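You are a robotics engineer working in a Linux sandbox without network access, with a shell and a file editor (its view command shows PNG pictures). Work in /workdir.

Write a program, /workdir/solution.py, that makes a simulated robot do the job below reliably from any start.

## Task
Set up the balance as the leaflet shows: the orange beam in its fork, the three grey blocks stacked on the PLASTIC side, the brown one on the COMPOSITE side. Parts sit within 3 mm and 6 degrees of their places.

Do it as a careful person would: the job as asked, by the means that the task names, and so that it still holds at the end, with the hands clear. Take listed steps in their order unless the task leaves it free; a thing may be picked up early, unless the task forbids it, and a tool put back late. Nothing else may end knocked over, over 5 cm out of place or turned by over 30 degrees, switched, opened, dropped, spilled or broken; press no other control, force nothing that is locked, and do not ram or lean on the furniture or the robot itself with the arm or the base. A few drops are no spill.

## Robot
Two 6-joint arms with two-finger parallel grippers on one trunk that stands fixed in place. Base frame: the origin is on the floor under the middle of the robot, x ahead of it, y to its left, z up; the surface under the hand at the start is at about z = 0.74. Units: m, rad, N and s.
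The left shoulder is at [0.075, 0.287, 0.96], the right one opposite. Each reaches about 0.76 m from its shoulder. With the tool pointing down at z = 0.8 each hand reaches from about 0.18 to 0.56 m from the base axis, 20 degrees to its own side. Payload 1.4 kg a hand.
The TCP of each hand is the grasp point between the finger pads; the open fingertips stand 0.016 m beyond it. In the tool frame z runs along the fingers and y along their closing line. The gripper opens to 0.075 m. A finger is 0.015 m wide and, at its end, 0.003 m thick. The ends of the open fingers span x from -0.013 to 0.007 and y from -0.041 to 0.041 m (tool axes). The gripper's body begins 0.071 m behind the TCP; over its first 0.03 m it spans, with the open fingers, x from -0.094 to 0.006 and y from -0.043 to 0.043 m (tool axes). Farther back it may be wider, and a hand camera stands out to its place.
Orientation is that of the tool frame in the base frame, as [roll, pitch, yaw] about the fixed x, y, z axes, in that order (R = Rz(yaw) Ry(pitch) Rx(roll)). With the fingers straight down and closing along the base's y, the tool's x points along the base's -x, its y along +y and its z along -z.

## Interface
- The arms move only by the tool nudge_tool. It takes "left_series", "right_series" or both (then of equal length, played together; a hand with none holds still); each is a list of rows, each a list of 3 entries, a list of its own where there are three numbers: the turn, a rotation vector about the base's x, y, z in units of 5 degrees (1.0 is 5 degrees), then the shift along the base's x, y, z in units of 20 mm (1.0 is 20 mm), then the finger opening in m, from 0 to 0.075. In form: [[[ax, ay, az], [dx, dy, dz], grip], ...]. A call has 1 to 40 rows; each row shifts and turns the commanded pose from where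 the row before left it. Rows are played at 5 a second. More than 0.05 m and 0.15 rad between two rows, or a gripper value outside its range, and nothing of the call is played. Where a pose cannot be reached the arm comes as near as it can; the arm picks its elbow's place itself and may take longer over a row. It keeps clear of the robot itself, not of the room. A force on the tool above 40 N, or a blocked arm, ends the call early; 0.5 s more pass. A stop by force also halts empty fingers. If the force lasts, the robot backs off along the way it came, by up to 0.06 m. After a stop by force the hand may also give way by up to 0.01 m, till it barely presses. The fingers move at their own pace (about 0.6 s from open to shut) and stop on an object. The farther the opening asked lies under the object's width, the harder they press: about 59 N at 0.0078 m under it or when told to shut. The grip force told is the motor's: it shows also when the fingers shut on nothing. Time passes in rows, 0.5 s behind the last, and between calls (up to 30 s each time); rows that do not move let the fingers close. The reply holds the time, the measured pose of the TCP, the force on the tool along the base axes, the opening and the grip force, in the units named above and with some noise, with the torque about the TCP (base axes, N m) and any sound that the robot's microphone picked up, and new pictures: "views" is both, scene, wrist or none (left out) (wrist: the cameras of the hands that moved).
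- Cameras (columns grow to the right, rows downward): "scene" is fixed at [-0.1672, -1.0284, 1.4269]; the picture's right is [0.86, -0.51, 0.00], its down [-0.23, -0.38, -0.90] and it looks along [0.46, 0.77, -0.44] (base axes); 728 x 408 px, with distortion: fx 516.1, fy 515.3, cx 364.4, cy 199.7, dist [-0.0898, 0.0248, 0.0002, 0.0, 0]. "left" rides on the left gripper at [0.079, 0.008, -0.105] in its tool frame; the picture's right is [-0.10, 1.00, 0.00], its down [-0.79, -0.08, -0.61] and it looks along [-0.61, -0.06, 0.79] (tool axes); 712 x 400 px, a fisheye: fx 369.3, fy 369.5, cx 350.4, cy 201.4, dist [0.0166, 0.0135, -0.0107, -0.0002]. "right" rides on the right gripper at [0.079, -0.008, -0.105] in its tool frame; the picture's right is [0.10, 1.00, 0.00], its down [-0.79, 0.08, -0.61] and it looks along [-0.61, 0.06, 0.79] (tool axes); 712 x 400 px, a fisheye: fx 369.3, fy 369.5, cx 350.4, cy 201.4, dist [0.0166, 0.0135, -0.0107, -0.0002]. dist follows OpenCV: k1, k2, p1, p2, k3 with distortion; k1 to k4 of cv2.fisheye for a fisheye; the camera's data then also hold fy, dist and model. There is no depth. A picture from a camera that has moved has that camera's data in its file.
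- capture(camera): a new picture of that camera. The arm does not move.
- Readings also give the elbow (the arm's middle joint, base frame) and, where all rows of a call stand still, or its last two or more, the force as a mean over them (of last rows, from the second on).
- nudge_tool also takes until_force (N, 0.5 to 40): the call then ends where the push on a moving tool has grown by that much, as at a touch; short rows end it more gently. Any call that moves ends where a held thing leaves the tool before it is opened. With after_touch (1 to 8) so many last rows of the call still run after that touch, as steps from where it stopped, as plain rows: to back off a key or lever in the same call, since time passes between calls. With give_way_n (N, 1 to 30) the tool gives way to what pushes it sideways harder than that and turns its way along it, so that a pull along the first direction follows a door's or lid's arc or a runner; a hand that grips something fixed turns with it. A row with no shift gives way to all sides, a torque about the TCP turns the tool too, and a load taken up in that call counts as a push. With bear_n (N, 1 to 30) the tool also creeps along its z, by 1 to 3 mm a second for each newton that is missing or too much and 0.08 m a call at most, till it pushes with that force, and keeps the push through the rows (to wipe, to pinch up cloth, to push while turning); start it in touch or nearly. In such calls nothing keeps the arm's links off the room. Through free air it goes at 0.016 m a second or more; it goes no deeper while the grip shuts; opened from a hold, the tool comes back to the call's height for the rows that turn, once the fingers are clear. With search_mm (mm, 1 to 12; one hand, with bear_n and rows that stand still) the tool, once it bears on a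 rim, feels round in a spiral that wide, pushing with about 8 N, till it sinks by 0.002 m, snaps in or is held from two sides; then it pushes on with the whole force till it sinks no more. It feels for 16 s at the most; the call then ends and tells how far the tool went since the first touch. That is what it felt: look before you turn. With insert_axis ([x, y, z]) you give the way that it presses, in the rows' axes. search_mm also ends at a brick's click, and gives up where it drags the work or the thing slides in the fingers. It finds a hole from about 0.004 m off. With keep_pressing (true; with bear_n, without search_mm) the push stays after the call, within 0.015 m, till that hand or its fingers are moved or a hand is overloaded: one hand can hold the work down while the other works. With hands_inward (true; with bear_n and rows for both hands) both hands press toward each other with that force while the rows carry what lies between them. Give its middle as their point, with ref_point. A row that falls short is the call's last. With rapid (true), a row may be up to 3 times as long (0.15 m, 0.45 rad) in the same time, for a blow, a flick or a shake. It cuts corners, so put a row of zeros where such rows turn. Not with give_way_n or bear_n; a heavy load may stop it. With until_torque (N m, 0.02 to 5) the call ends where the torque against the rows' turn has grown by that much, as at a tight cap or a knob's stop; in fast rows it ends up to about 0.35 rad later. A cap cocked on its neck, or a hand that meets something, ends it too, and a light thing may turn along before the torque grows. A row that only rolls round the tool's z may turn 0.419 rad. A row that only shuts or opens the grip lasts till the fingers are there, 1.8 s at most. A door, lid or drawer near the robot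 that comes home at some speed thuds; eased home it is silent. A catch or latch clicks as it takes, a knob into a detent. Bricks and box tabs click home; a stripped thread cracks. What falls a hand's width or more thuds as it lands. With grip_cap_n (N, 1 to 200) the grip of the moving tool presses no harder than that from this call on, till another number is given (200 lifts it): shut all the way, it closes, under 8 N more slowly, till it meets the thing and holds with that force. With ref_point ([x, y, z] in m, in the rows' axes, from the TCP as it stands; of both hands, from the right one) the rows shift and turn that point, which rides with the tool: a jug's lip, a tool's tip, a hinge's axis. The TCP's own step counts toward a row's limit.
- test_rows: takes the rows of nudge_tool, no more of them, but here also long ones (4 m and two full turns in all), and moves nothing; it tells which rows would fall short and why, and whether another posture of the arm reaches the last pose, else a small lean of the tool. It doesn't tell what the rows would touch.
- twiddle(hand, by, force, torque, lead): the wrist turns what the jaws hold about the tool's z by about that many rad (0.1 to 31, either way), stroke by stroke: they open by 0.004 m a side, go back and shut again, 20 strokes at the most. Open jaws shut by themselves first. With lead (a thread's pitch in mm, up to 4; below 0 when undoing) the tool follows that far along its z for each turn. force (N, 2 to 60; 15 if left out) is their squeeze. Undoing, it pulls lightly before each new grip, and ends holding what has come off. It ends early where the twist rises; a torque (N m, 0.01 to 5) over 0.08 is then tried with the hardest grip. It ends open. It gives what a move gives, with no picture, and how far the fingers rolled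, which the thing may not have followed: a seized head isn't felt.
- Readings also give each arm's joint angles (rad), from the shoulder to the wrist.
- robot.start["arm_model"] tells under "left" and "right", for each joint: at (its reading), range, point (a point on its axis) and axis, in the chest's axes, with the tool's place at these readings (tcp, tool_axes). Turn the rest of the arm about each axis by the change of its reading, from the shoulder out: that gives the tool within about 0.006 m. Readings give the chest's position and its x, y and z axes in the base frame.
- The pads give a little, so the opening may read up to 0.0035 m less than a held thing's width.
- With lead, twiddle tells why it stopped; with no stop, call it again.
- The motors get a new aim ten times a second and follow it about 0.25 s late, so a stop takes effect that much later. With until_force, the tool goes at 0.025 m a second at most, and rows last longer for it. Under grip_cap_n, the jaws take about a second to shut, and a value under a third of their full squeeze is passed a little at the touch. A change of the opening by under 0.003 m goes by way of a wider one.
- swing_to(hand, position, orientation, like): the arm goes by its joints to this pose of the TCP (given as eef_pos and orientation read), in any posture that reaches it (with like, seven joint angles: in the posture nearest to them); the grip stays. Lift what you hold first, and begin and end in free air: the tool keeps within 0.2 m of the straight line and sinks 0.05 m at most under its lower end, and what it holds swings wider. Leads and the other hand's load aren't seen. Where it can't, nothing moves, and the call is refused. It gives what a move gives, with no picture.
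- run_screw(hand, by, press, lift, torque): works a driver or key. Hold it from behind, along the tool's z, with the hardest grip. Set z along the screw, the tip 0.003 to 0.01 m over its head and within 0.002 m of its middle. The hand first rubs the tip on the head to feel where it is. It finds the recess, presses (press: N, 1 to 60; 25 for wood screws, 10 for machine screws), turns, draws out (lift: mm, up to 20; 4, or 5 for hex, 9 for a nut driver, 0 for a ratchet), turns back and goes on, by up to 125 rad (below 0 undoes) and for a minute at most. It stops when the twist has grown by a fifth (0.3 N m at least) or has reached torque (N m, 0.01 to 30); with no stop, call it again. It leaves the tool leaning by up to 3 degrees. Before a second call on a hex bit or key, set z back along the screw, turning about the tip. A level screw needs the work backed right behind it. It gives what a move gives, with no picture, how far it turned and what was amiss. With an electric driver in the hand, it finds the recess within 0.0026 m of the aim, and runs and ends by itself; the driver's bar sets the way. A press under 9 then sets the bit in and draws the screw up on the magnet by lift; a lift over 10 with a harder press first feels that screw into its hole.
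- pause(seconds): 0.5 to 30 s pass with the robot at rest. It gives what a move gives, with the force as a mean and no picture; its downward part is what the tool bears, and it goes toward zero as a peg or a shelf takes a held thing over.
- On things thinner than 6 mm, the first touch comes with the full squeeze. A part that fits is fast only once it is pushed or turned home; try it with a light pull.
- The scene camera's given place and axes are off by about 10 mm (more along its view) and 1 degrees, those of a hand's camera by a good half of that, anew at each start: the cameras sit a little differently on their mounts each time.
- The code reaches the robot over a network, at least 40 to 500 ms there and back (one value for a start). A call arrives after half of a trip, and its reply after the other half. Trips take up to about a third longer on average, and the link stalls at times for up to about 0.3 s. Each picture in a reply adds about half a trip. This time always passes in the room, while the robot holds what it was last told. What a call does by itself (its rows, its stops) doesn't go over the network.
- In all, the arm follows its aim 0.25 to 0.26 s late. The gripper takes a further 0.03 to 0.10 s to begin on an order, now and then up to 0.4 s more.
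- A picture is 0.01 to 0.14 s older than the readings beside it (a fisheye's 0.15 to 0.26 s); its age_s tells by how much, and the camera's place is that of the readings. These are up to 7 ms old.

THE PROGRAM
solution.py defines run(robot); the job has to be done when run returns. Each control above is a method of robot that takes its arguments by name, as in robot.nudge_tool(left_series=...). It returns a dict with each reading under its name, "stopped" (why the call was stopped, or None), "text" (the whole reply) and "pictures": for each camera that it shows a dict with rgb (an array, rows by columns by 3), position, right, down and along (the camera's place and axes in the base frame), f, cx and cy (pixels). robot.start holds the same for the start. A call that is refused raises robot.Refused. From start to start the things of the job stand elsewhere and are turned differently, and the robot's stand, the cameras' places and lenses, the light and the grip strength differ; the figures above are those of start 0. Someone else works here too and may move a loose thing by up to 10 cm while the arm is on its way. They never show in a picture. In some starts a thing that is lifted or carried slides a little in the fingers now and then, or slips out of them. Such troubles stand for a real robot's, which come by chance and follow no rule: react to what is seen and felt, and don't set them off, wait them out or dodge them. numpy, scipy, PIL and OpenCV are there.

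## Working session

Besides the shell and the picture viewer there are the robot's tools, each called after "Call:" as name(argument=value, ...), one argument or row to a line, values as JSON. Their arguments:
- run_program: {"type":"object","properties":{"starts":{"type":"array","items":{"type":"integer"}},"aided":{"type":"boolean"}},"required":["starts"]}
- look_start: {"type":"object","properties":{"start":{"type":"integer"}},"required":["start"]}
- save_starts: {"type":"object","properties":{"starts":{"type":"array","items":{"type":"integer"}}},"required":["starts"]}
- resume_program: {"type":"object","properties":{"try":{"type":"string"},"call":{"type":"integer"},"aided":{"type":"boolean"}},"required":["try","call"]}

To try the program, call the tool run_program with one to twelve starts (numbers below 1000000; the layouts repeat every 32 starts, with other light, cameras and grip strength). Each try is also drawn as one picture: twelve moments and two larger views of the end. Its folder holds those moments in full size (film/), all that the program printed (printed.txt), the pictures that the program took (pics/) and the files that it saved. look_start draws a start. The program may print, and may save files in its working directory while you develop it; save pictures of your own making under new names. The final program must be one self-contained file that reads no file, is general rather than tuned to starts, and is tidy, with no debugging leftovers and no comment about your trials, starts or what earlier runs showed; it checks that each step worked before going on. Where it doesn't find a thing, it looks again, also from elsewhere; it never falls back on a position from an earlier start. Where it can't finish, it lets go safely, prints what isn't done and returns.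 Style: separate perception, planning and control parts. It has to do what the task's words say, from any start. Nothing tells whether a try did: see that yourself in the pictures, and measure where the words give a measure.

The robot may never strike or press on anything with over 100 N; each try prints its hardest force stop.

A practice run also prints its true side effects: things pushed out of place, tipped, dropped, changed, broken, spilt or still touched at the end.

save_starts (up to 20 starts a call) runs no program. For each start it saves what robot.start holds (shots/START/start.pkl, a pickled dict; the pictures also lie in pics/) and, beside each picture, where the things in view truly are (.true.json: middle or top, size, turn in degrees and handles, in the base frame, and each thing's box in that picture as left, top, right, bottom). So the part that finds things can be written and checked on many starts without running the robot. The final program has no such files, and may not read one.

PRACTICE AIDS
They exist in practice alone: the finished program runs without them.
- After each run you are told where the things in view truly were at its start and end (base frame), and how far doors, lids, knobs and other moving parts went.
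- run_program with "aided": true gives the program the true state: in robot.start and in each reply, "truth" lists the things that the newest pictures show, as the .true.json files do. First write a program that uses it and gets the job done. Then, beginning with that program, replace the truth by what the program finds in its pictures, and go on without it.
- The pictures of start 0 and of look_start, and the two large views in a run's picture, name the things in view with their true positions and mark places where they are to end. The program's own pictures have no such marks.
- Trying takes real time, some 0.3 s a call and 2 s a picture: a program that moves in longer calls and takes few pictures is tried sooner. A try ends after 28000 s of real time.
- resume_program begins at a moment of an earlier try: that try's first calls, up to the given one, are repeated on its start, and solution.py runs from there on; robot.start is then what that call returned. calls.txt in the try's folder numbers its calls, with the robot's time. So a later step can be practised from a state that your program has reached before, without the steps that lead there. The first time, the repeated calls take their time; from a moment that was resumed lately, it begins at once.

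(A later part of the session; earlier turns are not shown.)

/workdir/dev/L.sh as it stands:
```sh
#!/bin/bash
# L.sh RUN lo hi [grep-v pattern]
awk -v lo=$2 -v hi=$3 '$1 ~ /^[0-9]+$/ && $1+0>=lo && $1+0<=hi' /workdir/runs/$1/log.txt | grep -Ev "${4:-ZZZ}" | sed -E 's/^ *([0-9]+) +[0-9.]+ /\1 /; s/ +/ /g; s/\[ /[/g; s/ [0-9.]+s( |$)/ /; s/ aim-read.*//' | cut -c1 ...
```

```bash
cd /workdir; cat src/f_scene* src/g_plan*
```

```text
# ======================================================================================================================
# Perception: the state of the job, kept up to date from picture to picture
# ======================================================================================================================

SHAPES = {"stand": STAND, "leaflet": LEAFLET, "beam": BEAM, "brown": BLOCK, "grey": BLOCK}
WANTED = {"stand": 1, "leaflet": 1, "beam": 1, "brown": 1, "grey": 3}
CERTAIN, SURE, FAIR = 0.9, 0.8, 0.6  # shares of matched edge points
ALL_YAWS = np.arange(0, 180, 6) * DEG
LEAFLET_YAWS = np.arange(-110, -69, 4) * DEG  # it faces the robot


def seat(tilt=0.0):
    """The beam's place in the stand's frame; a tilt (degrees) above zero lowers the COMPOSITE tray."""
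    return stepped(np.eye(4), twist((0, 0, SEAT_HEIGHT), (0, tilt, 0)))


def tray_place(end, level=0):
    """A block's place in the beam's frame, on the tray at this end (1 or -1) with so many blocks under it."""
    return flat_pose(end * TRAY_ARM * MM, 0, (TRAY_FLOOR + BLOCK_SIZE[2] * (level + 0.5)) * MM, np.pi / 2)


def lying_flat(local):
    """A block's pose in the beam's frame, brought flat onto the nearest level of a stack."""
    level = max(0, round((local[2, 3] / MM - TRAY_FLOOR) / BLOCK_SIZE[2] - 0.5))
    return flat_pose(*local[:2, 3], tray_place(1, level)[2, 3], yaw_of(local))


def flat_on_table(thing):
    return thing.shape.on_table(*thing.pose[:2, 3], yaw_of(thing.pose))


def is_askew(thing):
    """Whether a loose thing lies other than upright on the table, as it may after a fall."""
    return thing.parent is None and not within(thing, flat_on_table(thing), twist(5, 3))


def prior_of(thing, doubted=False, shown=1.0):
    """Where the thing should be, given what bears it, and how far off it may well be; more so once it is doubted.

    A block on the beam of which only a small share is shown stays where the better views have put it.
    """
    if is_askew(thing):
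        return thing.local, spread(4, 3) if doubted else spread(1.5, 1)
    if thing.parent is None:
        return flat_on_table(thing), spread((6, 6, 0.1), (0.05, 0.05, 5))
    if thing.parent.shape is STAND:
        return seat(), spread((0.7, 2.5, 0.5), (0.5, 4, 1.9))
    if thing.parent.shape is BEAM:
        play = 4 if doubted else 0.7 if shown > 0.45 else 0.05
        return lying_flat(thing.local), spread((play, play, 0.2), (0.2, 0.2, play))
    return thing.local, carried_over(spread((5, 1, 5), (1.5, 6, 1.5)) if doubted else spread(0.35, 0.35), thing.local)


def share_shown(view, thing, bodies):
    """The share of the thing that the picture should show, 0 if it is too far away to tell much."""
    if distance(view.camera.pose, thing.pose) > (0.6 if thing.shape is BLOCK else 0.85):
        return 0.0
    return view.unhidden(thing, thing.shape.points[::5], bodies).mean()


class Ground:
    """The rectangle of table that is known to be there: under the things found, and as far out as it was seen bare."""

    CELL, MIDDLE = 0.01, 150

    def __init__(self, frame):
        self.frame = frame
        self.bare = np.zeros((2 * self.MIDDLE, 2 * self.MIDDLE), bool)
        self.box = np.full((2, 2), self.MIDDLE)

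    @property
    def bounds(self):
        """The low and the high corner, in the ground's frame."""
        return (self.box - self.MIDDLE) * self.CELL

    def _cells(self, points):
        return np.round(apply(inverse(self.frame), points)[:, :2] / self.CELL).astype(int) + self.MIDDLE

    def add_thing(self, thing):
        cells = np.vstack([self.box, self._cells(apply(thing.pose, thing.shape.corners))])
        self.box = np.array([cells.min(0), cells.max(0)])

    def add_bare(self, points):
        self.bare[tuple(self._cells(points).T)] = True
        for axis, (end, way) in itertools.product((0, 1), enumerate((-1, 1))):
            strips = np.moveaxis(self.bare, axis, 0)[:, slice(*self.box[:, 1 - axis])].mean(1)
            while strips[self.box[end, axis] + way * np.arange(2, 7)].max() > 0.7:
                self.box[end, axis] += way

    def insets(self, points, widened_to=None):
        """How far the points lie inside the left, near, right and far side; these may be moved out to more points."""
        corners = self.bounds
        if widened_to is not None:
            corners = np.vstack([corners, apply(inverse(self.frame), widened_to)[:, :2]])
        flat = apply(inverse(self.frame), points)[..., :2]
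        return np.concatenate([flat - corners.min(0), corners.max(0) - flat], -1)


class Scene:
    """The things found so far. Each one's parent is what bears it: the stand, the beam, a hand, or None (the table)."""

    def __init__(self):
        self.things = []
        self.ground = None

    @property
    def present(self):
        return [thing for thing in self.things if not thing.lost]

    def named(self, name):
        return [thing for thing in self.present if thing.name == name]

    def one(self, name):
        return next(iter(self.named(name)), None)

    def load_of(self, hand):
        return next((thing for thing in self.present if thing.parent is hand.tool), None)

    def covered(self, thing):
        """Whether another block lies on this one, which then shows too little of itself to be measured."""
        return any(other.parent is thing.parent and other.shape is thing.shape is BLOCK
                   and np.linalg.norm(other.pose[:3, 3] - thing.pose[:3, 3] - (0, 0, BLOCK_SIZE[2] * MM)) < 12 * MM
                   for other in self.present)

    def missing(self):
        return [name for name, count in WANTED.items() if len(self.named(name)) < count]

    def lose(self, thing):
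        """Notes that the thing, and what it bore, is no longer where it was."""
        for other in [other for other in self.things if thing in other.lineage]:
            other.attach(None)
            other.lost = True

    @staticmethod
    def set_down(thing, bearer):
        """Notes that the thing, which hangs just over its bearer (None for the table), is let go."""
        thing.attach(bearer)
        if bearer is None:
            thing.local = flat_on_table(thing)
        elif thing.shape is BEAM:
            thing.local = flat_pose(0, thing.local[1, 3], SEAT_HEIGHT * MM, wrapped(2 * yaw_of(thing.local)) / 2)
        else:
            thing.local = lying_flat(thing.local)

    def observe(self, hand, surveying=False):
        """Takes a picture with this hand's camera; returns the things that it confirms. A survey looks for more."""
        view = hand.picture()
        if not hand.calibration.begun and not self._find_stand(view, hand):
            return []
        seen = self._track(view, hand)
        stand = self.one("stand")
        if (stand not in seen and share_shown(view, stand, self.present + [hand.tool]) > 0.6
                and self._find_stand(view, hand)):
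            seen = self._track(view, hand)
        seen += self._discover(view, hand)
        if surveying:
            self.ground.add_bare(TopView(view, self.present + [hand.tool]).bare_table())
            fallen = self._discover_fallen(view, hand)
            seen += fallen + self._discover(view, hand) if fallen else []
        return seen

    def _add(self, thing):
        """Takes in a thing that was found on the table, in place of a lost one of its kind."""
        lost = [other for other in self.things if other.lost and other.name == thing.name]
        if lost:
            self.things.remove(min(lost, key=lambda other: distance(other.pose, thing.pose)))
        self.things.append(thing)
        self.ground = self.ground or Ground(thing.pose)
        self.ground.add_thing(thing)

    def _find_stand(self, view, hand):
        """Searches for the stand, by which the hands' true poses are told."""
        for place in TopView(view, [hand.tool]).candidates(STAND, np.arange(0, 180, 10) * DEG, 1, 0.15):
            found, known, unfitted, fits = Body(STAND, place, name="stand"), self.one("stand"), hand.tool.local, []
            for x, yaw in itertools.product((0, -25, 25), (0, 180)):
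                found.local, hand.tool.local = stepped(place, twist((x, 0, 0), (0, 0, yaw))), unfitted
                priors = {hand.tool: hand.calibration.prior(hand.reading),
                          found: (found.local, spread((12, 12, 0.1), (0.05, 0.05, 6)))}
                fits += [Fit(view, [found], [found, hand.tool], priors, 60) for _ in range(2)]
            fit = max(fits, key=lambda fit: fit.merit)
            set_poses(fit.poses)
            if fit.match[found] < SURE or fit.seen[found] < 350:
                hand.tool.local = unfitted
                return False
            if known is None:
                self._add(found)
            elif hand.calibration.begun and distance(known.pose, found.pose) > 0.02:
                known.local = found.local
            else:
                hand.tool.local = known.pose @ inverse(found.pose) @ hand.tool.local
            return True
        return False

    def _track(self, view, hand):
        """Refits the things in view and the hand's pose, and marks the loose things that are plainly gone."""
        bodies = self.present + [hand.tool]
        before = {body: body.local for body in bodies}
        shown = {thing: share_shown(view, thing, bodies) for thing in self.present if thing.shape is not LEAFLET}
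        priors = {thing: prior_of(thing, shown=shown[thing]) for thing in shown if thing.shape is not STAND}
        priors[hand.tool] = hand.calibration.prior(hand.reading)
        targets = [thing for thing in shown if shown[thing] > 0.15 and not self.covered(thing)]

        def fit_together(guesses):
            free = {body: prior for body, prior in priors.items() if body in targets or body is hand.tool}
            return Fit(view, targets, bodies, free, guesses)

        matches = fit_together(100).match if targets else {}
        for thing in sorted(targets, key=lambda thing: len(thing.lineage)):
            if thing in priors and (matches[thing] < SURE or thing.parent is None):
                thing.local = before[thing]
                priors[thing] = prior_of(thing, doubted=True)
                matches[thing] = Fit(view, [thing], bodies, {thing: priors[thing]}, 200).match[thing]
            if matches[thing] < (SURE if is_askew(thing) else FAIR):
                thing.local = before[thing]
                targets.remove(thing)
                thing.lost = thing in priors and thing.parent is None and share_shown(view, thing, bodies) > 0.6
        if all(hand.tool in thing.lineage for thing in targets):
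            hand.tool.local = before[hand.tool]
            return targets
        covariance = fit_together(0).covariance[hand.tool]
        hand.calibration.learn(hand.reading, hand.tool.local, covariance)
        return targets

    def _admit(self, thing, match, view, hand):
        """Takes in a fitted thing if the picture bears it out, one like it is missing and it could lie there."""
        bodies = self.present + [hand.tool, thing]
        if thing.shape is BLOCK:
            thing.name = block_colour(view, thing, bodies)
        was_here = any(other.lost and distance(other.pose, thing.pose) < 10 * MM for other in self.things)
        if (match < (CERTAIN if is_askew(thing) else SURE) or thing.name not in self.missing()
                or share_shown(view, thing, bodies) < (0.3 if was_here or thing.shape is LEAFLET else 0.55)):
            return False
        gaps = {other: other.shape.clearance(thing.shape, inverse(other.pose) @ thing.pose) for other in self.things}
        height = apply(thing.pose, thing.shape.corners)[:, 2].min() - TABLE
        if min(height, *(gaps[other] for other in self.present)) < -6 * MM or min(height, *gaps.values()) > 6 * MM:
            return False
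        if any(other.shape.gap(apply(inverse(other.pose), thing.pose[None, :3, 3]))[0] < 0 for other in self.present):
            return False
        self._add(thing)
        return True

    def _discover(self, view, hand):
        """Searches for the missing things, upright on the table."""
        found = []
        for name, yaws, count in (("leaflet", LEAFLET_YAWS, 6), ("beam", ALL_YAWS, 2), ("grey", ALL_YAWS, 10)):
            shape = SHAPES[name]
            if shape in map(SHAPES.get, self.missing()):
                places = [flat_on_table(thing) for thing in self.things if thing.lost and thing.shape is shape]
                for place in TopView(view, self.present + [hand.tool]).candidates(shape, yaws, count) + places:
                    thing = Body(shape, place, name=name)
                    fit = Fit(view, [thing], self.present + [hand.tool, thing], {thing: prior_of(thing)}, 40)
                    found += [thing] if self._admit(thing, fit.match[thing], view, hand) else []
        return found

    def _discover_fallen(self, view, hand):
        """Searches for the things that were lost, in any stance and also on top of others."""
        lost, fits = {thing.shape: thing.name for thing in self.things if thing.lost}, []
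        top = TopView(view, self.named("leaflet") + [hand.tool], self.present if lost else [])
        for shape, name in lost.items():
            cells = top.grid(20)
            near = np.linalg.norm(cells - view.camera.pose[:3, 3], axis=2) < 0.45
            area = near & (self.ground.insets(cells).min(2) > 0.01)
            for place in top.fallen_candidates(shape, area):
                thing = Body(shape, place, name=name)
                for tilt in (12, 5):
                    priors = {thing: (thing.local, spread(7, tilt))}
                    fit = Fit(view, [thing], self.present + [hand.tool, thing], priors, 80)
                fits.append((fit.match[thing] + fit.merit / 1000, fit.match[thing], thing))
        fits.sort(key=lambda fit: -fit[0])
        return [thing for _, match, thing in fits if self._admit(thing, match, view, hand)]


# ======================================================================================================================
# Planning: the steps of the job, and when each is done
# ======================================================================================================================

Step = collections.namedtuple("Step", "name bearer place words")
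STEPS = [Step("beam", "stand", seat(), "the beam in its fork"),
         Step("brown", "beam", tray_place(1), "the brown block on the COMPOSITE tray")]
STEPS += [Step("grey", "beam", tray_place(-1, k), f"grey block {k + 1} on the PLASTIC tray") for k in range(3)]
HALF_TURN = np.diag([-1.0, -1.0, 1.0, 1.0])


def goes_in_tray(step):
    return step.bearer == "beam" and step.place[2, 3] < (TRAY_FLOOR + BLOCK_SIZE[2]) * MM


def misfit(thing, step):
    """The twist from the step's place to the thing, whichever way round it lies."""
    twists = [twist_between(step.place, thing.local @ half) for half in (np.eye(4), HALF_TURN)]
    return min(twists, key=lambda error: abs(error[5]))


def sits(thing, step):
< truncated lines 297-413 >
...ys(RISES, RETREATS + [(0, 0.04), (0, 0.07), (0, 0.1), (0.04, 0), (0.1, 0), (-0.03, 0), (-0.06, 0)],
                   ("round", "straight", "by joints"))


class Planner:
    EASY_ROOM, WORK_ROOMS, WAY_ROOM = 0.25, (0.1, 0.03), 0.02  # rad that the joints keep in hand
    WORK_GAP, WAY_GAP = 2 * MM, 20 * MM                        # what the hand and its load keep clear by
    BOUNCE = 0.7                                               # how far a thing may go astray, for each m it falls
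    HIGH = 0.96                                                # above this only the walls stand round the table
    PARKING = np.array([[0.2, 0.47, 0]])                       # the room is free so far to the left
    TRUNK_TOP, TRUNK_FRONT, ARM_FRONT = 0.85, 0.085, 0.05      # the robot's own bulk, ahead of its shoulders

    def __init__(self, scene, hands):
        self.scene, self.hands = scene, hands
        self.failures = collections.Counter()
        self.work_room = self.WORK_ROOMS[0]

    def note_failure(self, pick):
        self.failures[pick.hand, pick.thing, id(pick.grasp)] += 1

    def gap(self, shape, poses, skip=None, table=True):
        """The least gap between the shape at these poses and the room, leaving out one thing and what that bears."""
        points = apply(poses, shape.corners).reshape(-1, 3)
        left, _, right, far = self.scene.ground.insets(points, self.PARKING).T
        shoulders, heights = [hand.shoulder for hand in self.hands], points[:, 2]
        ahead = (points - shoulders[0]) @ unit(np.cross(shoulders[0] - shoulders[1], (0, 0, 1)))
        gaps = [left, far, np.maximum(right, heights - self.HIGH), heights - TABLE if table else left,
                np.maximum(ahead - self.TRUNK_FRONT, heights - self.TRUNK_TOP), ahead - self.ARM_FRONT]
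        return min(np.min(gaps), *(thing.shape.clearance(shape, inverse(thing.pose) @ poses)
                                   for thing in self.scene.present if skip not in thing.lineage))

    def hand_gap(self, hand, tools, opening, skip=None):
        """The least gap of the hand at these poses; it also keeps out of the other hand's parking place."""
        fingers = hand_shape(round(opening / MM))
        apart = (hand.sign * apply(tools, np.vstack([fingers.corners, WRIST.corners]))[..., 1]).min() + 0.26
        return min(apart, self.gap(fingers, tools, skip), self.gap(WRIST, tools, skip))

    @staticmethod
    def _work_tools(thing, grasp, places):
        """For each place, the tool's poses: at the grasp, backed out of it, and with the thing lifted."""
        tools = np.stack([places @ grasp.tool, places @ shifted(grasp.tool, grasp.back), places @ grasp.tool], -3)
        tools[..., 2, 2, 3] += LIFT[thing.shape]
        return tools

    def _room(self, hand, thing, grasp, places):
        tools = self._work_tools(thing, grasp, np.asarray(places))
        return hand.calibration.room(tools.reshape(-1, 4, 4)).reshape(-1, 3).min(1)

    def _is_clear(self, hand, thing, grasp, place):
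        at, back, lifted = self._work_tools(thing, grasp, place)
        return self.hand_gap(hand, np.vstack([line(at, back), line(at, lifted)]), grasp.opening, thing) > self.WORK_GAP

    def can_work(self, hand, thing, grasp, place):
        """Whether the hand can take the thing from this place, or leave it there."""
        return self._room(hand, thing, grasp, [place])[0] > self.work_room and self._is_clear(hand, thing, grasp, place)

    def _final_room(self, hand, thing, grasp, step):
        """The joints' room at the step's place, and that place in its bearer's frame, the better way round."""
        bearer = self.scene.one(step.bearer)

        def room(place):
            ways_in = []
            if goes_in_tray(step):
                ways_in = [bearer.pose @ tipped(place, 2, 11), swung(bearer, FULL_TILT) @ tipped(place, 0, 0)]
            return min([self._room(hand, thing, grasp, [bearer.pose @ place])[0]]
                       + [hand.calibration.room([way_in @ grasp.tool])[0] for way_in in ways_in])

        options = [(room(place), place) for place in (step.place, step.place @ HALF_TURN)]
        return max(options, key=lambda option: option[0])

    def final_place(self, hand, thing, grasp, step, least_room=None):
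        """The step's place in its bearer's frame, if the hand can leave the thing there with this grasp; else None."""
        room, place = self._final_room(hand, thing, grasp, step)
        above = raised(self.scene.one(step.bearer).pose @ place, 3 * MM)
        return place if room > (least_room or self.work_room) and self._is_clear(hand, thing, grasp, above) else None

    def _ease(self, hand, thing, grasp, step):
        """Ranks the ways to do the step: those that have failed twice come last, after those that stretch the arm."""
        room = self._final_room(hand, thing, grasp, step)[0] if step else 0
        return -(self.failures[hand, thing, id(grasp)] // 2), min(room, self.EASY_ROOM)

    def is_in_the_way(self, thing, step):
        """Whether the thing lies on the balance or against it, or where the step's thing is to go."""
        bearer = self.scene.one(step.bearer)
        goal = Body(SHAPES[step.name], step.place, bearer)
        bodies = [bearer, goal] if step.bearer == "beam" else [goal]
        return any(body.shape.clearance(thing.shape, inverse(body.pose) @ thing.pose) < 10 * MM for body in bodies)

    def _spots(self, thing, stance):
        """Poses of the thing all over the table."""
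        ground = self.scene.ground
        grid = np.stack(np.meshgrid(*(np.arange(*span, 0.02) for span in ground.bounds.T), [0]), -1).reshape(-1, 3)
        turns = [thing.shape.on_table(0, 0, yaw, stance) for yaw in np.arange(0, 360, 10) * DEG]
        spots = np.tile(turns, (len(grid), 1, 1, 1))
        spots[..., :2, 3] = apply(ground.frame, grid)[:, None, :2]
        spots = spots.reshape(-1, 4, 4)
        corners = np.array(list(itertools.product(*zip(thing.shape.low, thing.shape.high))))
        return spots[ground.insets(apply(spots, corners)).min((1, 2)) > 0.02]

    def waiting_place(self, hand, thing, grasp, step):
        """A place on the table where this grasp can leave the thing, and from where some hand can then do the step."""
        spots = self._spots(thing, grasp.stance)
        rooms = self._room(hand, thing, grasp, spots)
        spots, rooms = spots[rooms > self.work_room], rooms[rooms > self.work_room]
        detours = np.linalg.norm(spots[:, :2, 3] - thing.pose[:2, 3], axis=1)
        if step is None or grasp.stance != UPRIGHT or not len(spots):
            options = [(min(room, 0.3) - detour, spot, None) for room, detour, spot in zip(rooms, detours, spots)]
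        else:
            options, finals = [], [(other, thing, last) for other in self.hands for last in GRASPS[thing.shape]
                                   if self.final_place(other, thing, last, step) is not None]
            finals.sort(key=lambda final: self._ease(*final, step), reverse=True)
            for (rank, final), turned in itertools.product(enumerate(finals[:4]), (np.eye(4), HALF_TURN)):
                both = np.minimum(rooms, self._room(*final, spots @ turned))
                options += [(min(both[k], 0.3) - 0.5 * detours[k] - 0.03 * rank, spots[k], (*final, spots[k] @ turned))
                            for k in np.flatnonzero(both > self.work_room + 0.05)]
        for _, spot, onward in sorted(options, key=lambda option: -option[0])[:4000]:
            if (self.gap(thing.shape, spot[None], thing, table=False) > 0.018
                    and self.can_work(hand, thing, grasp, spot) and (onward is None or self.can_work(*onward))):
                return spot
        return None

    def picks(self, thing):
        """The ways to take the thing from where it is, best first. Only as a last resort may it swing into another."""
        for skew, grasp in itertools.product(SKEWS[thing.shape] if thing.parent is None else [0], GRASPS[thing.shape]):
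            pivot = pose(grasp.tool[:3, 3])
            picks = [Pick(hand, thing, grasp, symmetry @ pivot @ flat_pose(0, 0, 0, skew * DEG) @ inverse(pivot))
                     for hand in self.hands if hand.calibration.begun for symmetry in SYMMETRIES[thing.shape]]
            picks.sort(key=lambda pick: -self._room(*pick[:3], [thing.pose @ pick.turned])[0])
            yield from (pick for pick in picks if self.can_work(*pick[:3], thing.pose @ pick.turned)
                        and (skew == 0 or self.work_room == self.WORK_ROOMS[-1]
                             or self.gap(thing.shape, (thing.pose @ pick.turned)[None], thing, table=False) > 5 * MM))

    def choose_pick(self, things, step):
        """A way to take one of the things straight to the step's place (if there is a step), or else to the table."""
        for self.work_room in self.WORK_ROOMS:
            picks = [pick for thing in things for pick in self.picks(thing)]
            options = [(self._ease(*pick[:3], None), self.waiting_place, pick) for pick in picks]
            options += [(self._ease(*pick[:3], step), self.final_place, pick) for pick in picks if step]
            for _, place_for, pick in sorted(options, key=lambda option: option[0], reverse=True):
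                if place_for(*pick[:3], step) is not None:
                    return pick
        return None

    def vantage(self, hand, point, swing, away):
        """A free pose from which the camera shows the point as steeply as can be, swung so many degrees round it."""
        x, y, _ = point - hand.shoulder
        tools = [stepped(tool_pose(point, np.arctan2(y, x) + swing * DEG, lean * DEG), (0.03, 0, -away - more, 0, 0, 0))
                 for more in (0, 0.05, -0.04) for lean in (0, 8, 16, 24, 32, 40)]
        return next((tool for tool, room in zip(tools, hand.calibration.room(tools))
                     if room > self.WORK_ROOMS[0]
                     and self.hand_gap(hand, tool[None], FULL_OPENING) > self.WAY_GAP), None)

    def search_points(self):
        """Where to look for what is missing: where things were lost, then all over the table from there outward."""
        (left, near), (right, far) = self.scene.ground.bounds
        grid = itertools.product(np.linspace(left + 0.1, right - 0.1, 6), np.linspace(near, far, 5)[[1, 3]], [0])
        lost = [np.r_[thing.pose[:2, 3], TABLE] for thing in self.scene.things if thing.lost]
        points = apply(self.scene.ground.frame, np.array(list(grid)))
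        return lost + sorted(points, key=lambda point: min((np.linalg.norm(point - at) for at in lost), default=0))

    def lowest(self, hand):
        """The tool's pose straight below where it is, at which its load is about to touch."""
        load = self.scene.load_of(hand)
        for drop in np.arange(0, 0.4, 2 * MM):
            tool = raised(hand.tool.pose, -drop)
            hand_gap = self.hand_gap(hand, tool[None], hand.width, load)
            if min(hand_gap, self.gap(load.shape, (tool @ load.local)[None], load)) < 3 * MM:
                break
        return tool

    def _way_gap(self, hand, tools, opening):
        load = self.scene.load_of(hand)
        gap = self.hand_gap(hand, tools, opening, load)
        if load is None:
            return gap
        carried = tools @ load.local
        return min(gap, self.gap(load.shape, carried, load), self.scene.ground.insets(carried[:, :3, 3]).min())

    def way_out(self, hand):
        """The end of a short, straight way from where the hand is: upward, unless another way is freer."""
        start = hand.tool.pose
        up, back = np.array([0, 0, 1.0]), -start[:3, 2]
        ends = [shifted(start, 0.045 * unit(way)) for way in (up, up + back, back)]
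        return max(ends, key=lambda end: min(self._way_gap(hand, line(start, end)[1:], hand.width), 2 * MM,
                                             hand.calibration.room([end])[0]))

    def _gate(self, hand, end, opening, height, retreat, inward):
        """The straight way from an end of a route to a free pose, at least so high and so far drawn back; else None."""
        way = hand.shoulder - end[:3, 3] if inward else end[:3, 0] * abs(end[2, 2]) - end[:3, 2]
        lifted = raised(end, max(0.0, height - end[2, 3]))
        gates = [shifted(lifted, unit(way * (1, 1, 0)) * (retreat + np.copysign(more, retreat)))
                 for more in (0, 0.02, 0.04, 0.06, 0.08, 0.11, 0.15)]
        least_gap = min(self.WAY_GAP, self._way_gap(hand, end[None], opening) - 1 * MM)
        least_room = min(0.06, hand.calibration.room([end])[0] - 0.01)
        return next((line(end, gate) for gate, room in zip(gates, hand.calibration.room(gates))
                     if room > least_room and self._way_gap(hand, gate[None], opening) > self.WAY_GAP
                     and self._way_gap(hand, line(end, gate), opening) > least_gap), None)

    def _exposure(self, hand, tools):
        """How far over the table's edge the load might bounce, were it to fall at the worst of these poses."""
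        load = self.scene.load_of(hand)
        if load is None:
            return 0.0
        carried = tools @ load.local
        falls = apply(carried, load.shape.corners)[..., 2].min(1) - TABLE
        return max(0.0, (self.BOUNCE * falls - self.scene.ground.insets(carried[:, :3, 3]).min(1)).max())

    def route(self, hand, goal, opening, hover=0.0):
        """Three stretches of poses (out, across, in) on a low, free way to the goal, `hover` over it; else None."""
        ends = np.array([hand.tool.pose, goal])
        gate = functools.cache(lambda k, *where: self._gate(hand, ends[k], opening, *where))
        room = min(self.WAY_ROOM, hand.calibration.room(ends).min() - 0.01)
        best, to_beat, unavoidable = None, np.inf, self._exposure(hand, ends)
        for rise, retreats, inward, manner in WAYS_LOADED if self.scene.load_of(hand) else WAYS:
            height = ends[:, 2, 3].min() + rise
            first = gate(0, max(height, ends[0, 2, 3]), retreats[0], inward)
            if first is None or self._exposure(hand, first) > to_beat:
                continue
            last = gate(1, max(height, ends[1, 2, 3] + hover), retreats[1], inward)
            if last is None:
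                continue
            gates = first[-1], last[-1]
            across = line(*gates) if manner == "straight" else arc(hand, *gates, level=manner == "round")
            whole = np.vstack([first, across, last])
            if (self._exposure(hand, whole) <= to_beat and hand.calibration.room(whole).min() > room
                    and self._way_gap(hand, across, opening) > self.WAY_GAP):
                best, to_beat = (first, across, last[::-1]), self._exposure(hand, whole) - 8 * MM
                if to_beat < unavoidable:
                    break
        return best


def held_width(thing, tool):
    """How thick the thing is between the fingers of a tool at this pose in its frame."""
    return WIDTHS[thing.shape][np.abs(tool[:3, 1]).argmax()] * MM
```

```bash
cd /workdir; cat src/b_shapes*; sed -n 1,60p src/g_plan*; cat dev/fin.py; cd dev; export OMP_NUM_THREADS=1; python fin.py '02[0-7]*' | awk '{for(i=1;i<=NF;i++) if($i=="tilt") print $(i+1)}' | sort -n | uniq -c | tr '\n' ' '
```

```text
# ======================================================================================================================
# The shapes of the parts and of a hand
# ======================================================================================================================

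TABLE = 0.74                          # height of the table top
BLOCK_SIZE = np.array([90, 45, 20])
TRAY_ARM = 125                        # from the beam's pin to the middle of a tray
TRAY_FLOOR, TRAY_RIM = -68, -61       # heights from the pin's axis
TRAY_PLAY = 1.2                       # of a block to either side, between a tray's walls
SEAT_HEIGHT = 98                      # of the seated pin's axis over the table
FULL_TILT = 4                         # degrees, of the beam when a tray rests on its bumper
FULL_OPENING = 75 * MM


def block_shape():
    return Shape([box(*np.outer(BLOCK_SIZE, (-0.5, 0.5)), "plain", 2)])


def beam_shape():
    """x runs along the beam and y along its pin; the origin is the middle of the pin."""
    solids = [box((-86.5, 86.5), (-5, 5), (-11, 11), "orange", 1.2), prism(circle(0, 0, 4), 1, -21, 21)]
    for end in (1, -1):
        solids += [box((end * 74.5, end * 86.5), (-5, 5), (TRAY_FLOOR, -11), "orange", 1.2),
                   box((end * 74.5, end * 98.5), (-12, 12), (-72, TRAY_FLOOR), "orange", 0.7),
                   box((end * 98.5, end * 151.5), (-49, 49), (-72, TRAY_RIM), "orange", 0.8)]
    return Shape(solids)


def stand_shape():
    """x runs from PLASTIC to COMPOSITE and the labels lie at -y; the origin is on the table under the fork."""
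    solids = [box((-160, 160), (-55, 55), (3.4, 11), "dark", 2.1), box((-160, 160), (-55, 55), (0, 3.5))]
    for side in (1, -1):
        solids += [prism([(-26, 11), (26, 11), (14, 94), (-14, 94)], 1, side * 8, side * 16, "plain", 0.45),
                   prism(circle(side * TRAY_ARM, 0, 8.1), 2, 11, 16.3, "dark"),
                   box((side * 33, side * 95), (-51, -35), (11.15, 11.35), "white")]
        solids += [prism([(way * x, z) for x, z in ((4.4, 94), (14, 94), (14, 112), (9.2, 112), (4.4, 101.5))],
                         1, side * 8, side * 16, "plain", 0.45) for way in (1, -1)]
    return Shape(solids)


def leaflet_shape():
    """A card that leans back toward +y; the origin is the middle of its lower edge."""
    return Shape([prism([(0, 0), (153, 264.5), (154, 264), (1, 0)], 0, -210, 210, "page")], spacing=8)


@functools.lru_cache(16)
def hand_shape(opening_mm):
    """The gripper in its tool frame, with the fingers so far apart."""
    sections = [(16, -3.5, 5.5, 0, 3), (-9.75, -28.6, 4.9, 0.7, 7.9),
                (-35, -55.1, 5.1, 3.3, 18.2), (-52, -65, 5.6, 0, 24.6)]
    solids = [box((-85, 6), (-43, 43), (-90, -69))]
    for side in (1, -1):
        rings = [[(x, side * (opening_mm / 2 + y), z) for x, y in rectangle((front, back), (inner, outer))]
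                 for z, front, back, inner, outer in sections]
        solids += [Solid(lower, upper, "dark") for lower, upper in zip(rings, rings[1:])]
        solids.append(box((-94, 7), (side * opening_mm / 2, side * (opening_mm / 2 + 25)), (-69, -52)))
    return Shape(solids)


FINGERTIP = np.array([5.5, 0, 16]) * MM  # the corner that is lowest when the tool leans
WRIST = Shape([box((-86, -2), (-42, 42), (-280, -90)), box((-2, 72), (-20, 20), (-135, -100)),
               box((72, 118), (-30, 30), (-140, -90))], spacing=5)  # with the camera and its bracket
BLOCK, BEAM, STAND, LEAFLET = block_shape(), beam_shape(), stand_shape(), leaflet_shape()
WEIGHTS = {"beam": 1.2, "brown": 0.6, "grey": 0.2}  # N
CENTRES = {BEAM: np.array([[0, 0, -45 * MM]]), BLOCK: np.zeros((1, 3))}  # of mass


# ======================================================================================================================
# Planning: the steps of the job, and when each is done
# ======================================================================================================================

Step = collections.namedtuple("Step", "name bearer place words")
STEPS = [Step("beam", "stand", seat(), "the beam in its fork"),
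         Step("brown", "beam", tray_place(1), "the brown block on the COMPOSITE tray")]
STEPS += [Step("grey", "beam", tray_place(-1, k), f"grey block {k + 1} on the PLASTIC tray") for k in range(3)]
HALF_TURN = np.diag([-1.0, -1.0, 1.0, 1.0])


def goes_in_tray(step):
    return step.bearer == "beam" and step.place[2, 3] < (TRAY_FLOOR + BLOCK_SIZE[2]) * MM


def misfit(thing, step):
    """The twist from the step's place to the thing, whichever way round it lies."""
    twists = [twist_between(step.place, thing.local @ half) for half in (np.eye(4), HALF_TURN)]
    return min(twists, key=lambda error: abs(error[5]))


def sits(thing, step):
    """Whether the thing is as near to the step's place as the job asks; within a tray the walls see to that."""
    error, limit = misfit(thing, step), 3.5 if goes_in_tray(step) else 2.9
    return np.linalg.norm(error[:3]) < limit * MM and np.linalg.norm(error[3:]) < 5.5 * DEG


def is_neat(thing, step, earlier):
    """Whether it is so with room to spare, also as seen from the stand and from the last of the earlier things."""
    error = misfit(thing, step)
    if thing.shape is BEAM:
        return abs(error[1]) < 0.85 * MM and abs(error[5]) < 0.7 * DEG
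    tilt = 0 if step is STEPS[-1] else twist_between(seat(), thing.parent.local)[4] / DEG  # it must end level
    offset = max(np.linalg.norm(error[:3]), distance(thing.parent.local @ thing.local, seat(tilt) @ step.place))
    if goes_in_tray(step):
        return offset < 2.2 * MM
    return max(offset, distance(thing.local, raised(earlier[-1].local, BLOCK_SIZE[2] * MM))) < 2.1 * MM


def swung(beam, tilt=None, centring=0.0):
    """The seated beam's pose with another tilt (degrees), and drawn by a share toward the middle of its fork."""
    error = twist_between(seat(), beam.local)
    error[[0, 1, 5]] *= 1 - centring
    error[4] = error[4] if tilt is None else tilt * DEG
    return beam.parent.pose @ stepped(seat(), error)


def tipped(place, inset, height):
    """A block's pose over its place in a tray, with its far, outer corner lowest, so far in and so high (mm)."""
    outward = np.sign(place[0, 1] * place[0, 3])
    corner = pose(BLOCK_SIZE * (0.5, 0.5 * outward, -0.5) * MM)
    tipping = twist((-inset, -inset * outward, height), (-FULL_TILT * outward, 4.5, 0))
    return stepped(place @ corner, tipping) @ inverse(corner)


# ======================================================================================================================
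# Planning: grasps, places to set things down, and ways between them
# ======================================================================================================================
from rel import *
# beam (y, yaw) after each step; worst errors at the end in beam frame / stand frame by own estimate
for r in sorted(glob.glob('/workdir/runs/'+sys.argv[1])):
    if not os.path.exists(r+'/dev.pkl'): continue
    O=pickle.load(open(r+'/dev.pkl','rb'))['obs'];tr={}
    for o in O:
        P=poses(o['after']);ib=[k for k,t in enumerate(P) if t[0]=='beam' and t[2]==2]
        if not ib: continue
        n=sum(t[2]==ib[0]+2 for t in P)
        if not any(t[2] in (0,1) for t in P) and ib[0] in o['seen'] and (n not in tr or o is O[-1] or last_held): tr[n]=mmdeg(twist_between(P[0][1]@seat(),P[ib[0]][1]))[[1,5,4]]
        last_held=any(t[2] in (0,1) for t in P)
    if not ib: continue
    B=P[ib[0]][1];S=P[0][1]@seat();bl=sorted([t for t in P if t[2]==ib[0]+2],key=lambda t:(t[0],t[1][2,3]))
    f=lambda F:' '.join('%.1f'%np.linalg.norm(inbeam(F,t[1])[1][:3]) for t in bl)
    print(r.split('/')[-1],' '.join('%.1f/%.1f'%tuple(v[:2]) for v in tr.values()),'tilt %.1f'%list(tr.values())[-1][2],'| beam',f(B),'| stand',f(S))
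      1 -0.7       4 -0.4       8 -0.3      16 -0.2      12 -0.1       7 -0.0       5 0.0      16 0.1      13 0.2       4 0.3       1 0.4       4 0.5       1 0.6       1 0.7       1 0.9       1 1.4       1 3.8 
```

```bash
cd /workdir; dev/L.sh 027_start197 140 195 "route|move"; cat src/h_hand*
```

```text
142 look l [-0.2 0.1 0.3 -0.1 -0. -0.1] st:0.98/358 gr:0.99/103 br:1.00/33 be:0.99/253 | beam [-0. -0.3 0.1 -0. 3.8 -0.3] load [-0.1 0.4 6.6 -0.4 0.3 0.1] inhand [0.2 -0.1 -0.3 -0.5 -0.7 0.3]
142 align True [0.1 0.7 -0.4 -0.4 0.3 -0. ] 
146 look l [0.4 -0. -0.1 0.1 0. 0. ] st:0.99/356 gr:0.99/101 be:1.00/242 | beam [-0.1 -0.4 0.2 0. 3.8 -0.4] load [1. -0.8 2.2 0.1 0.4 0. ] inhand [0.7 -0. -0.5 -0.3 -0.8 0.2]
150 look l [0.2 -0.3 0.3 -0. -0.1 0. ] st:0.99/355 gr:0.99/105 br:1.00/33 be:0.99/235 | beam [-0.1 -0.4 0.2 0. 3.8 -0.3] load [-0.5 -0.9 0.4 0. -0.9 -0. ] inhand [-0.4 -0. -0.4 -0.4 -0.3 0.1]
150 align True [-0.3 -0.5 -0.4 0. -0.9 -0.2] 
150 release left grey beam 
151 let_go 69.7 
153 look l [0.6 0.4 0.5 -0.1 0.1 0.1] st:0.98/381 gr:0.99/142 br:1.00/51 be:0.98/291 | beam [-0.1 -0.5 0.3 0.1 3.8 -0.5]
153 inspect grey
156 look l [-0.6 -0.8 -1. -0.1 -0.3 -0.4] st:0.91/384 gr:0.98/186 br:0.99/73 be:0.99/309 | beam [-0.1 -0.3 0.1 0.2 3.7 -0.5]
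156 review 4 placed be[-0.1 -0.3 0.1 0.2 3.7 -0.5] br[-0.2 -0.9 -0.1 -0. -0.1 0.5] gr[-0. -0.8 -0.2 0. -0.1 -0.1] gr[-0.3 -1.5 -0.1 0. -0. 0.1] 
156 fetch grey block 3 on the PLASTIC tray
156 choose_pick right grey at [452.7 -508.6 750. ] grasp 0 turned 180 
160 look r [2. 0.6 1.1 -0.1 0.1 0.1] gr:0.99/117 
162 look r [-0.6 0.1 -0.3 -0. 0.5 0. ] gr:0.96/142 
162 align True [-0.6 -1.1 0.4 0.1 0.7 -0.3] 
164 look r [0. 0.2 -0.2 -0. 0.1 0. ] gr:0.97/132 
164 align True [0. -0.6 -1.2 0.4 0.4 -0.6] 
164 take right grey 
165 shut 43.5 
167 look r [0. 0. 0. 0. -0. -0.] gr:0.95/106 inhand [-0.4 -0. -0.8 0.3 0.2 -0.1]
167 deliver right grey block 3 on the PLASTIC tray
170 look r [2.5 -0.8 0.6 0.5 -0.7 -0.6] st:0.97/227 gr:1.00/85 br:1.00/42 gr:1.00/109 be:0.99/205 | beam [0.2 0. -0.1 0. 3.8 -0.3] inhand [-0.7 -0.1 -0.9 0. 0.4 0.1]
172 look r [-0.5 0. -0.1 -0. 0. 0. ] st:0.97/290 gr:0.99/86 gr:0.92/106 be:0.99/232 | beam [-0. -0.3 0.2 -0.1 3.8 -0.4] load [-0. 0.2 25.6 0.2 -0.1 -0.2] inhand [-0.4 -0. -1. 0.2 0.3 -0.2]
172 align True [-0. 0.2 0.6 0.2 -0.1 -0.2] 
172 put_on_stack right grey beam 
175 look r [0.1 -0.4 0.4 0.1 -0. -0.1] st:0.99/310 gr:1.00/60 gr:1.00/105 be:0.98/236 | beam [-0. -0.3 0.2 -0.1 3.8 -0.3] load [0.2 -0.9 6.6 -0.1 0.3 0. ] inhand [0.3 -0.2 -1.1 -0. -0.1 -0.1]
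175 align True [0.8 -0.4 -0.4 -0.1 0.3 -0.1] 
179 look r [0.5 -0.1 0.5 0. 0.1 0. ] st:0.98/324 gr:1.00/52 gr:0.97/104 be:0.98/220 | beam [0. -0.5 0.2 0.1 3.9 -0.4] load [1.1 -0.3 0.7 0.3 0.3 -0.1] inhand [0.6 -0.2 -1.1 -0. -0.2 -0.2]
181 look r [-0.1 -0.2 0.2 0. -0. 0. ] st:0.99/338 gr:1.00/34 gr:0.97/104 be:0.99/223 | beam [-0. -0.5 0.2 0.1 3.8 -0.3] load [-0.2 -0.9 0.5 0.2 0.4 -0. ] inhand [0.7 -0.2 -1.3 -0.1 -0.2 -0.2]
181 align True [0.3 -0.4 -0.3 0.2 0.4 -0.2] 
183 look r [-1. -0.3 -0.3 0. -0.2 -0. ] st:0.99/335 gr:1.00/34 gr:0.99/104 be:1.00/224 | beam [-0.3 -0.4 0.1 -0. 0.2 -0.3] load [-0.2 -0.5 0.8 0.1 -0.2 0.2] inhand [0.7 -0.2 -1.2 -0. -0.2 -0.2]
186 look r [0.3 0.1 0.5 0.1 0. -0. ] st:0.99/351 gr:1.00/38 gr:0.99/105 be:1.00/218 | beam [-0.3 -0.3 0.1 -0.1 -0.8 -0.4] load [-0.6 -0.4 1.2 1.1 -0.3 0.2] inhand [0.6 -0.2 -1.2 -0. -0.2 -0.1]
186 align True [0.1 -0. -0.6 0.3 -0.3 0. ] 
186 release right grey beam 
187 let_go 69.8 
189 look r [1.2 0.2 -0.3 -0.1 0. 0.1] st:0.97/304 br:1.00/38 gr:0.99/142 be:0.98/276 | beam [-0.2 -0.4 0.2 0.1 1.5 -0.3]
189 inspect grey
192 look r [0.5 1.3 -0.4 -0.1 0.4 -0.2] st:0.97/143 gr:0.98/178 be:1.00/154 | beam [0.5 -0.1 0.1 0.5 1.9 0. ]
192 review 4 placed be[0.5 -0.1 0.1 0.5 1.9 0. ] br[-0.2 -0.9 0.1 -0. -0. 0.5] gr[-0. -0.8 -0.2 0. -0.1 -0.1] gr[-1.1 -1.2 -0.1 0.1 -0. -0.1] gr[-2. -0.8 0. 0. -0.1 -0.3] 
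192 fetch grey block 3 on the PLASTIC tray
192 choose_pick left grey at [500.4 71.5 824.2] grasp 0 turned 0 


# ======================================================================================================================
# Control: one hand
# ======================================================================================================================

class Setback(Exception):
    """A step has not gone as planned; the job goes on from a new look at how things stand."""


def camera_pose(picture):
    axes = np.array([picture["right"], picture["down"], picture["along"]]).T
    return pose(picture["position"], Rotation.from_matrix(axes).as_matrix())


def paced(poses, pace):
    """One pose a row along the stretch, eased at both ends, and at most `pace` (m) apart."""
    lengths = [np.hypot(distance(a, b), 0.2 * np.linalg.norm(turn_vector(inverse(a) @ b)))
               for a, b in zip(poses, poses[1:])]
    marks = np.r_[0, np.cumsum(lengths)]
    count = int(marks[-1] / pace + 2 * min(1, marks[-1] / pace)) + 1
    speeds = np.minimum(np.minimum(np.arange(count) + 1, count - np.arange(count)), 3)
    places = np.interp(marks[-1] * np.cumsum(speeds) / speeds.sum(), marks, np.arange(len(poses)))
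    return [blend(poses[k], poses[k + 1], place - k) for place in places for k in [min(int(place), len(poses) - 2)]]


class Drive:
    """The soft joints of an arm. A joint only moves once its aim leads it by more than its friction and its play."""

    PLAY = np.array([2.7, 0, 0, 0, 1.5, 1.0]) * 1e-3       # rad to either side, between a motor and its link
    FRICTION = np.array([4.2, 0, 8.2, 4.8, 6.5, 6]) * 1e-3  # rad to either side, between an aim and its motor
    FRICTION_PER_LOAD = np.array([0, 1.75, 0, 0, 0, 0]) * 1e-3
    GIVE = np.array([0, 18, 18, 160, 160, 160]) * 1e-3      # rad for each N m of what the hand carries
    CLEAR_STEP = 3e-3                                       # rad; a smaller step is not driven in full

    def __init__(self, arm, reading):
        self.arm = arm
        self.motors = self.links = self.aim = arm.solve([reading])[0]
        self.bias = np.zeros(6)  # the lead at which a joint is in the middle between its two ways
        self.weight, self.centre = 0.0, np.zeros(3)  # of what is carried, in N and in the tool's frame

    def sag(self, joints):
        tools, points, axes = self.arm.chain(joints)
        return self.GIVE * (np.cross(apply(tools, self.centre[None]) - points, (0, 0, -self.weight)) * axes).sum(2)

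    def _leads(self, joints):
        return self.bias - self.sag(joints)

    def _widths(self, joints):
        return self.PLAY + self.FRICTION + self.FRICTION_PER_LOAD * np.abs(self.arm.load(joints))

    def aims(self, path):
        """The aims that take the links along a path of joint angles, and the way in which each moves at its end."""
        leads, widths = self._leads(path), self._widths(path)
        ways, aims = 0.5 * np.clip((self.aim - self.links - leads[0]) / widths[0], -1, 1), []
        for joints, step, width in zip(path + leads, np.diff(path, axis=0, prepend=[self.links]), widths):
            ways = np.clip(ways + step / self.CLEAR_STEP, -1, 1)
            aims.append(joints + ways * width)
        return np.array(aims), ways

    def update(self, aim, reading, ways):
        """Takes in where the motors have got to."""
        before, self.aim, self.motors = self.links, *self.arm.solve([aim, reading])
        self.links = np.clip(self.links, self.motors - self.PLAY, self.motors + self.PLAY)
        width, lead = self._widths(self.links[None])[0], self.aim - self.links - self._leads(self.links[None])[0]
        slid = (np.abs(ways) == 1) & (np.abs(self.links - before) > self.CLEAR_STEP)
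        self.bias += 0.7 * (lead - np.where(slid, ways * width, np.clip(lead, -width, width)))


class Hand:
    """Moves one arm and takes its pictures. `tool` is where the hand truly is, `aim` what the arm was last told."""

    ROWS = 40  # the most that a call takes

    def __init__(self, robot, side):
        self.robot, self.side, self.sign = robot, side, 1 if side == "left" else -1
        self.arm = Arm(robot.start, side)
        self.calibration = Calibration(self.arm)
        self.tool = Body(None, np.eye(4), name="hand")
        self.grip = FULL_OPENING
        self.aim = self._pose_in(robot.start)
        self.drive = Drive(self.arm, self.aim)
        self._read(robot.start, np.zeros(6))
        self.mount = inverse(self.aim) @ camera_pose(robot.start["pictures"][side])
        self.camera = Body(None, self.mount, self.tool)

    @property
    def shoulder(self):
        return self.arm.points[0] + (*self.calibration.errors[18:], 0)

    def aloft(self, x=0.29, y=0.39):
        """A pose high over the table, so far out to the arm's own side; as given, it is where the hand is parked."""
        return self.calibration.tool(tool_pose((x, y * self.sign, 1.0)))

    def _pose_in(self, reply):
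        rotation = Rotation.from_euler("xyz", reply[self.side + "_orientation"])
        return pose(reply[self.side + "_eef_pos"], rotation.as_matrix())

    def _read(self, reply, ways):
        self.drive.update(self.aim, self._pose_in(reply), ways)
        self.reading = self.arm.chain(self.drive.links[None])[0][0]
        self.width = reply[self.side + "_width"]
        self.tool.shape, self.tool.local = hand_shape(round(self.width / MM)), self.calibration.tool(self.reading)

    def _play(self, aims, ways=np.zeros(6)):
        """Sends the arm through these commanded poses, one a row."""
        rows = []
        for aim in aims:
            for part in paced([self.aim, aim], 0.012) if distance(self.aim, aim) > 0.045 else [aim]:
                change = np.r_[turn_vector(part @ inverse(self.aim)) / (5 * DEG), (part - self.aim)[:3, 3] / (20 * MM)]
                rows.append([change[:3].tolist(), change[3:].tolist(), float(self.grip)])
                self.aim = part
        for first in range(0, len(rows), self.ROWS):
            try:
                reply = self.robot.nudge_tool(**{self.side + "_series": rows[first:first + self.ROWS]}, views="none")
            except self.robot.Refused as refusal:
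                reply = {**self.robot.pause(seconds=0.5), "stopped": str(refusal)}
            if reply["stopped"]:
                self.aim = self._pose_in(reply)
                self._read(reply, np.zeros(6))
                raise Setback(f"the {self.side} arm was stopped ({reply['stopped']})")
        self._read(reply, ways)

    def picture(self):
        return View(self.robot.capture(camera=self.side)["pictures"][self.side], self.camera)

    def find_mount(self):
        """Finds how the camera sits on the hand, from where it shows the open fingers."""
        Fit(self.picture(), [self.tool], [self.tool], {self.camera: (self.mount, spread((3.5, 3.5, 6), 0.35))}, 200)

    def shut(self):
        self.grip = 0.0
        self._play([self.aim])

    def bear(self, thing):
        """Allows for the thing's weight from the next move on."""
        self.drive.weight, self.drive.centre = WEIGHTS[thing.name], apply(thing.local, CENTRES[thing.shape])[0]

    def let_go(self, opening):
        """Opens the fingers, and at once takes back what the arm was lifting, so that it does not spring up."""
        joints = self.drive.aim + self.drive.sag(self.drive.links[None])
        self.grip, self.drive.weight = opening, 0.0
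        self._play(self.arm.chain(joints)[0][[0, 0]])

    def wait(self, rows=3):
        self._play([self.aim] * rows)

    def follow(self, stretches, pace):
        """Moves the tool along these stretches of true poses, easing through the corners between them."""
        tools = [self.tool.pose]
        for stretch in stretches:
            tools += paced([tools[-1], *stretch[1:]], pace)
        joints = self.calibration.joints(tools)
        aims, ways = self.drive.aims(self.drive.links + joints[1:] - joints[0])
        self._play(self.arm.chain(aims[[*range(len(aims)), -1]])[0], ways)

    def move(self, body, goals, pace=6 * MM):
        """Takes the body, which is the tool or the thing in it, through these poses on straight lines."""
        tools = [self.tool.pose] + [goal @ inverse(body.pose) @ self.tool.pose for goal in goals]
        self.follow([line(start, end) for start, end in zip(tools, tools[1:])], pace)

    def lower(self, body, goal):
        """Takes the body down to the goal; says whether it has got about there, and not caught on something."""
        self.move(body, [goal])
        return body.pose[2, 3] - goal[2, 3] < 10 * MM

    def settle(self, body, goal, tolerance, tries=4):
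        """Brings the body to the goal by the arm's readings; slight turns are let be."""
        for _ in range(tries):
            error = twist_between(goal, body.pose)
            if (np.abs(error) < tolerance).all():
                break
            self.move(body, [stepped(goal, error * (np.abs(error) < 0.4 * tolerance) * (0, 0, 0, 1, 1, 1))])
```

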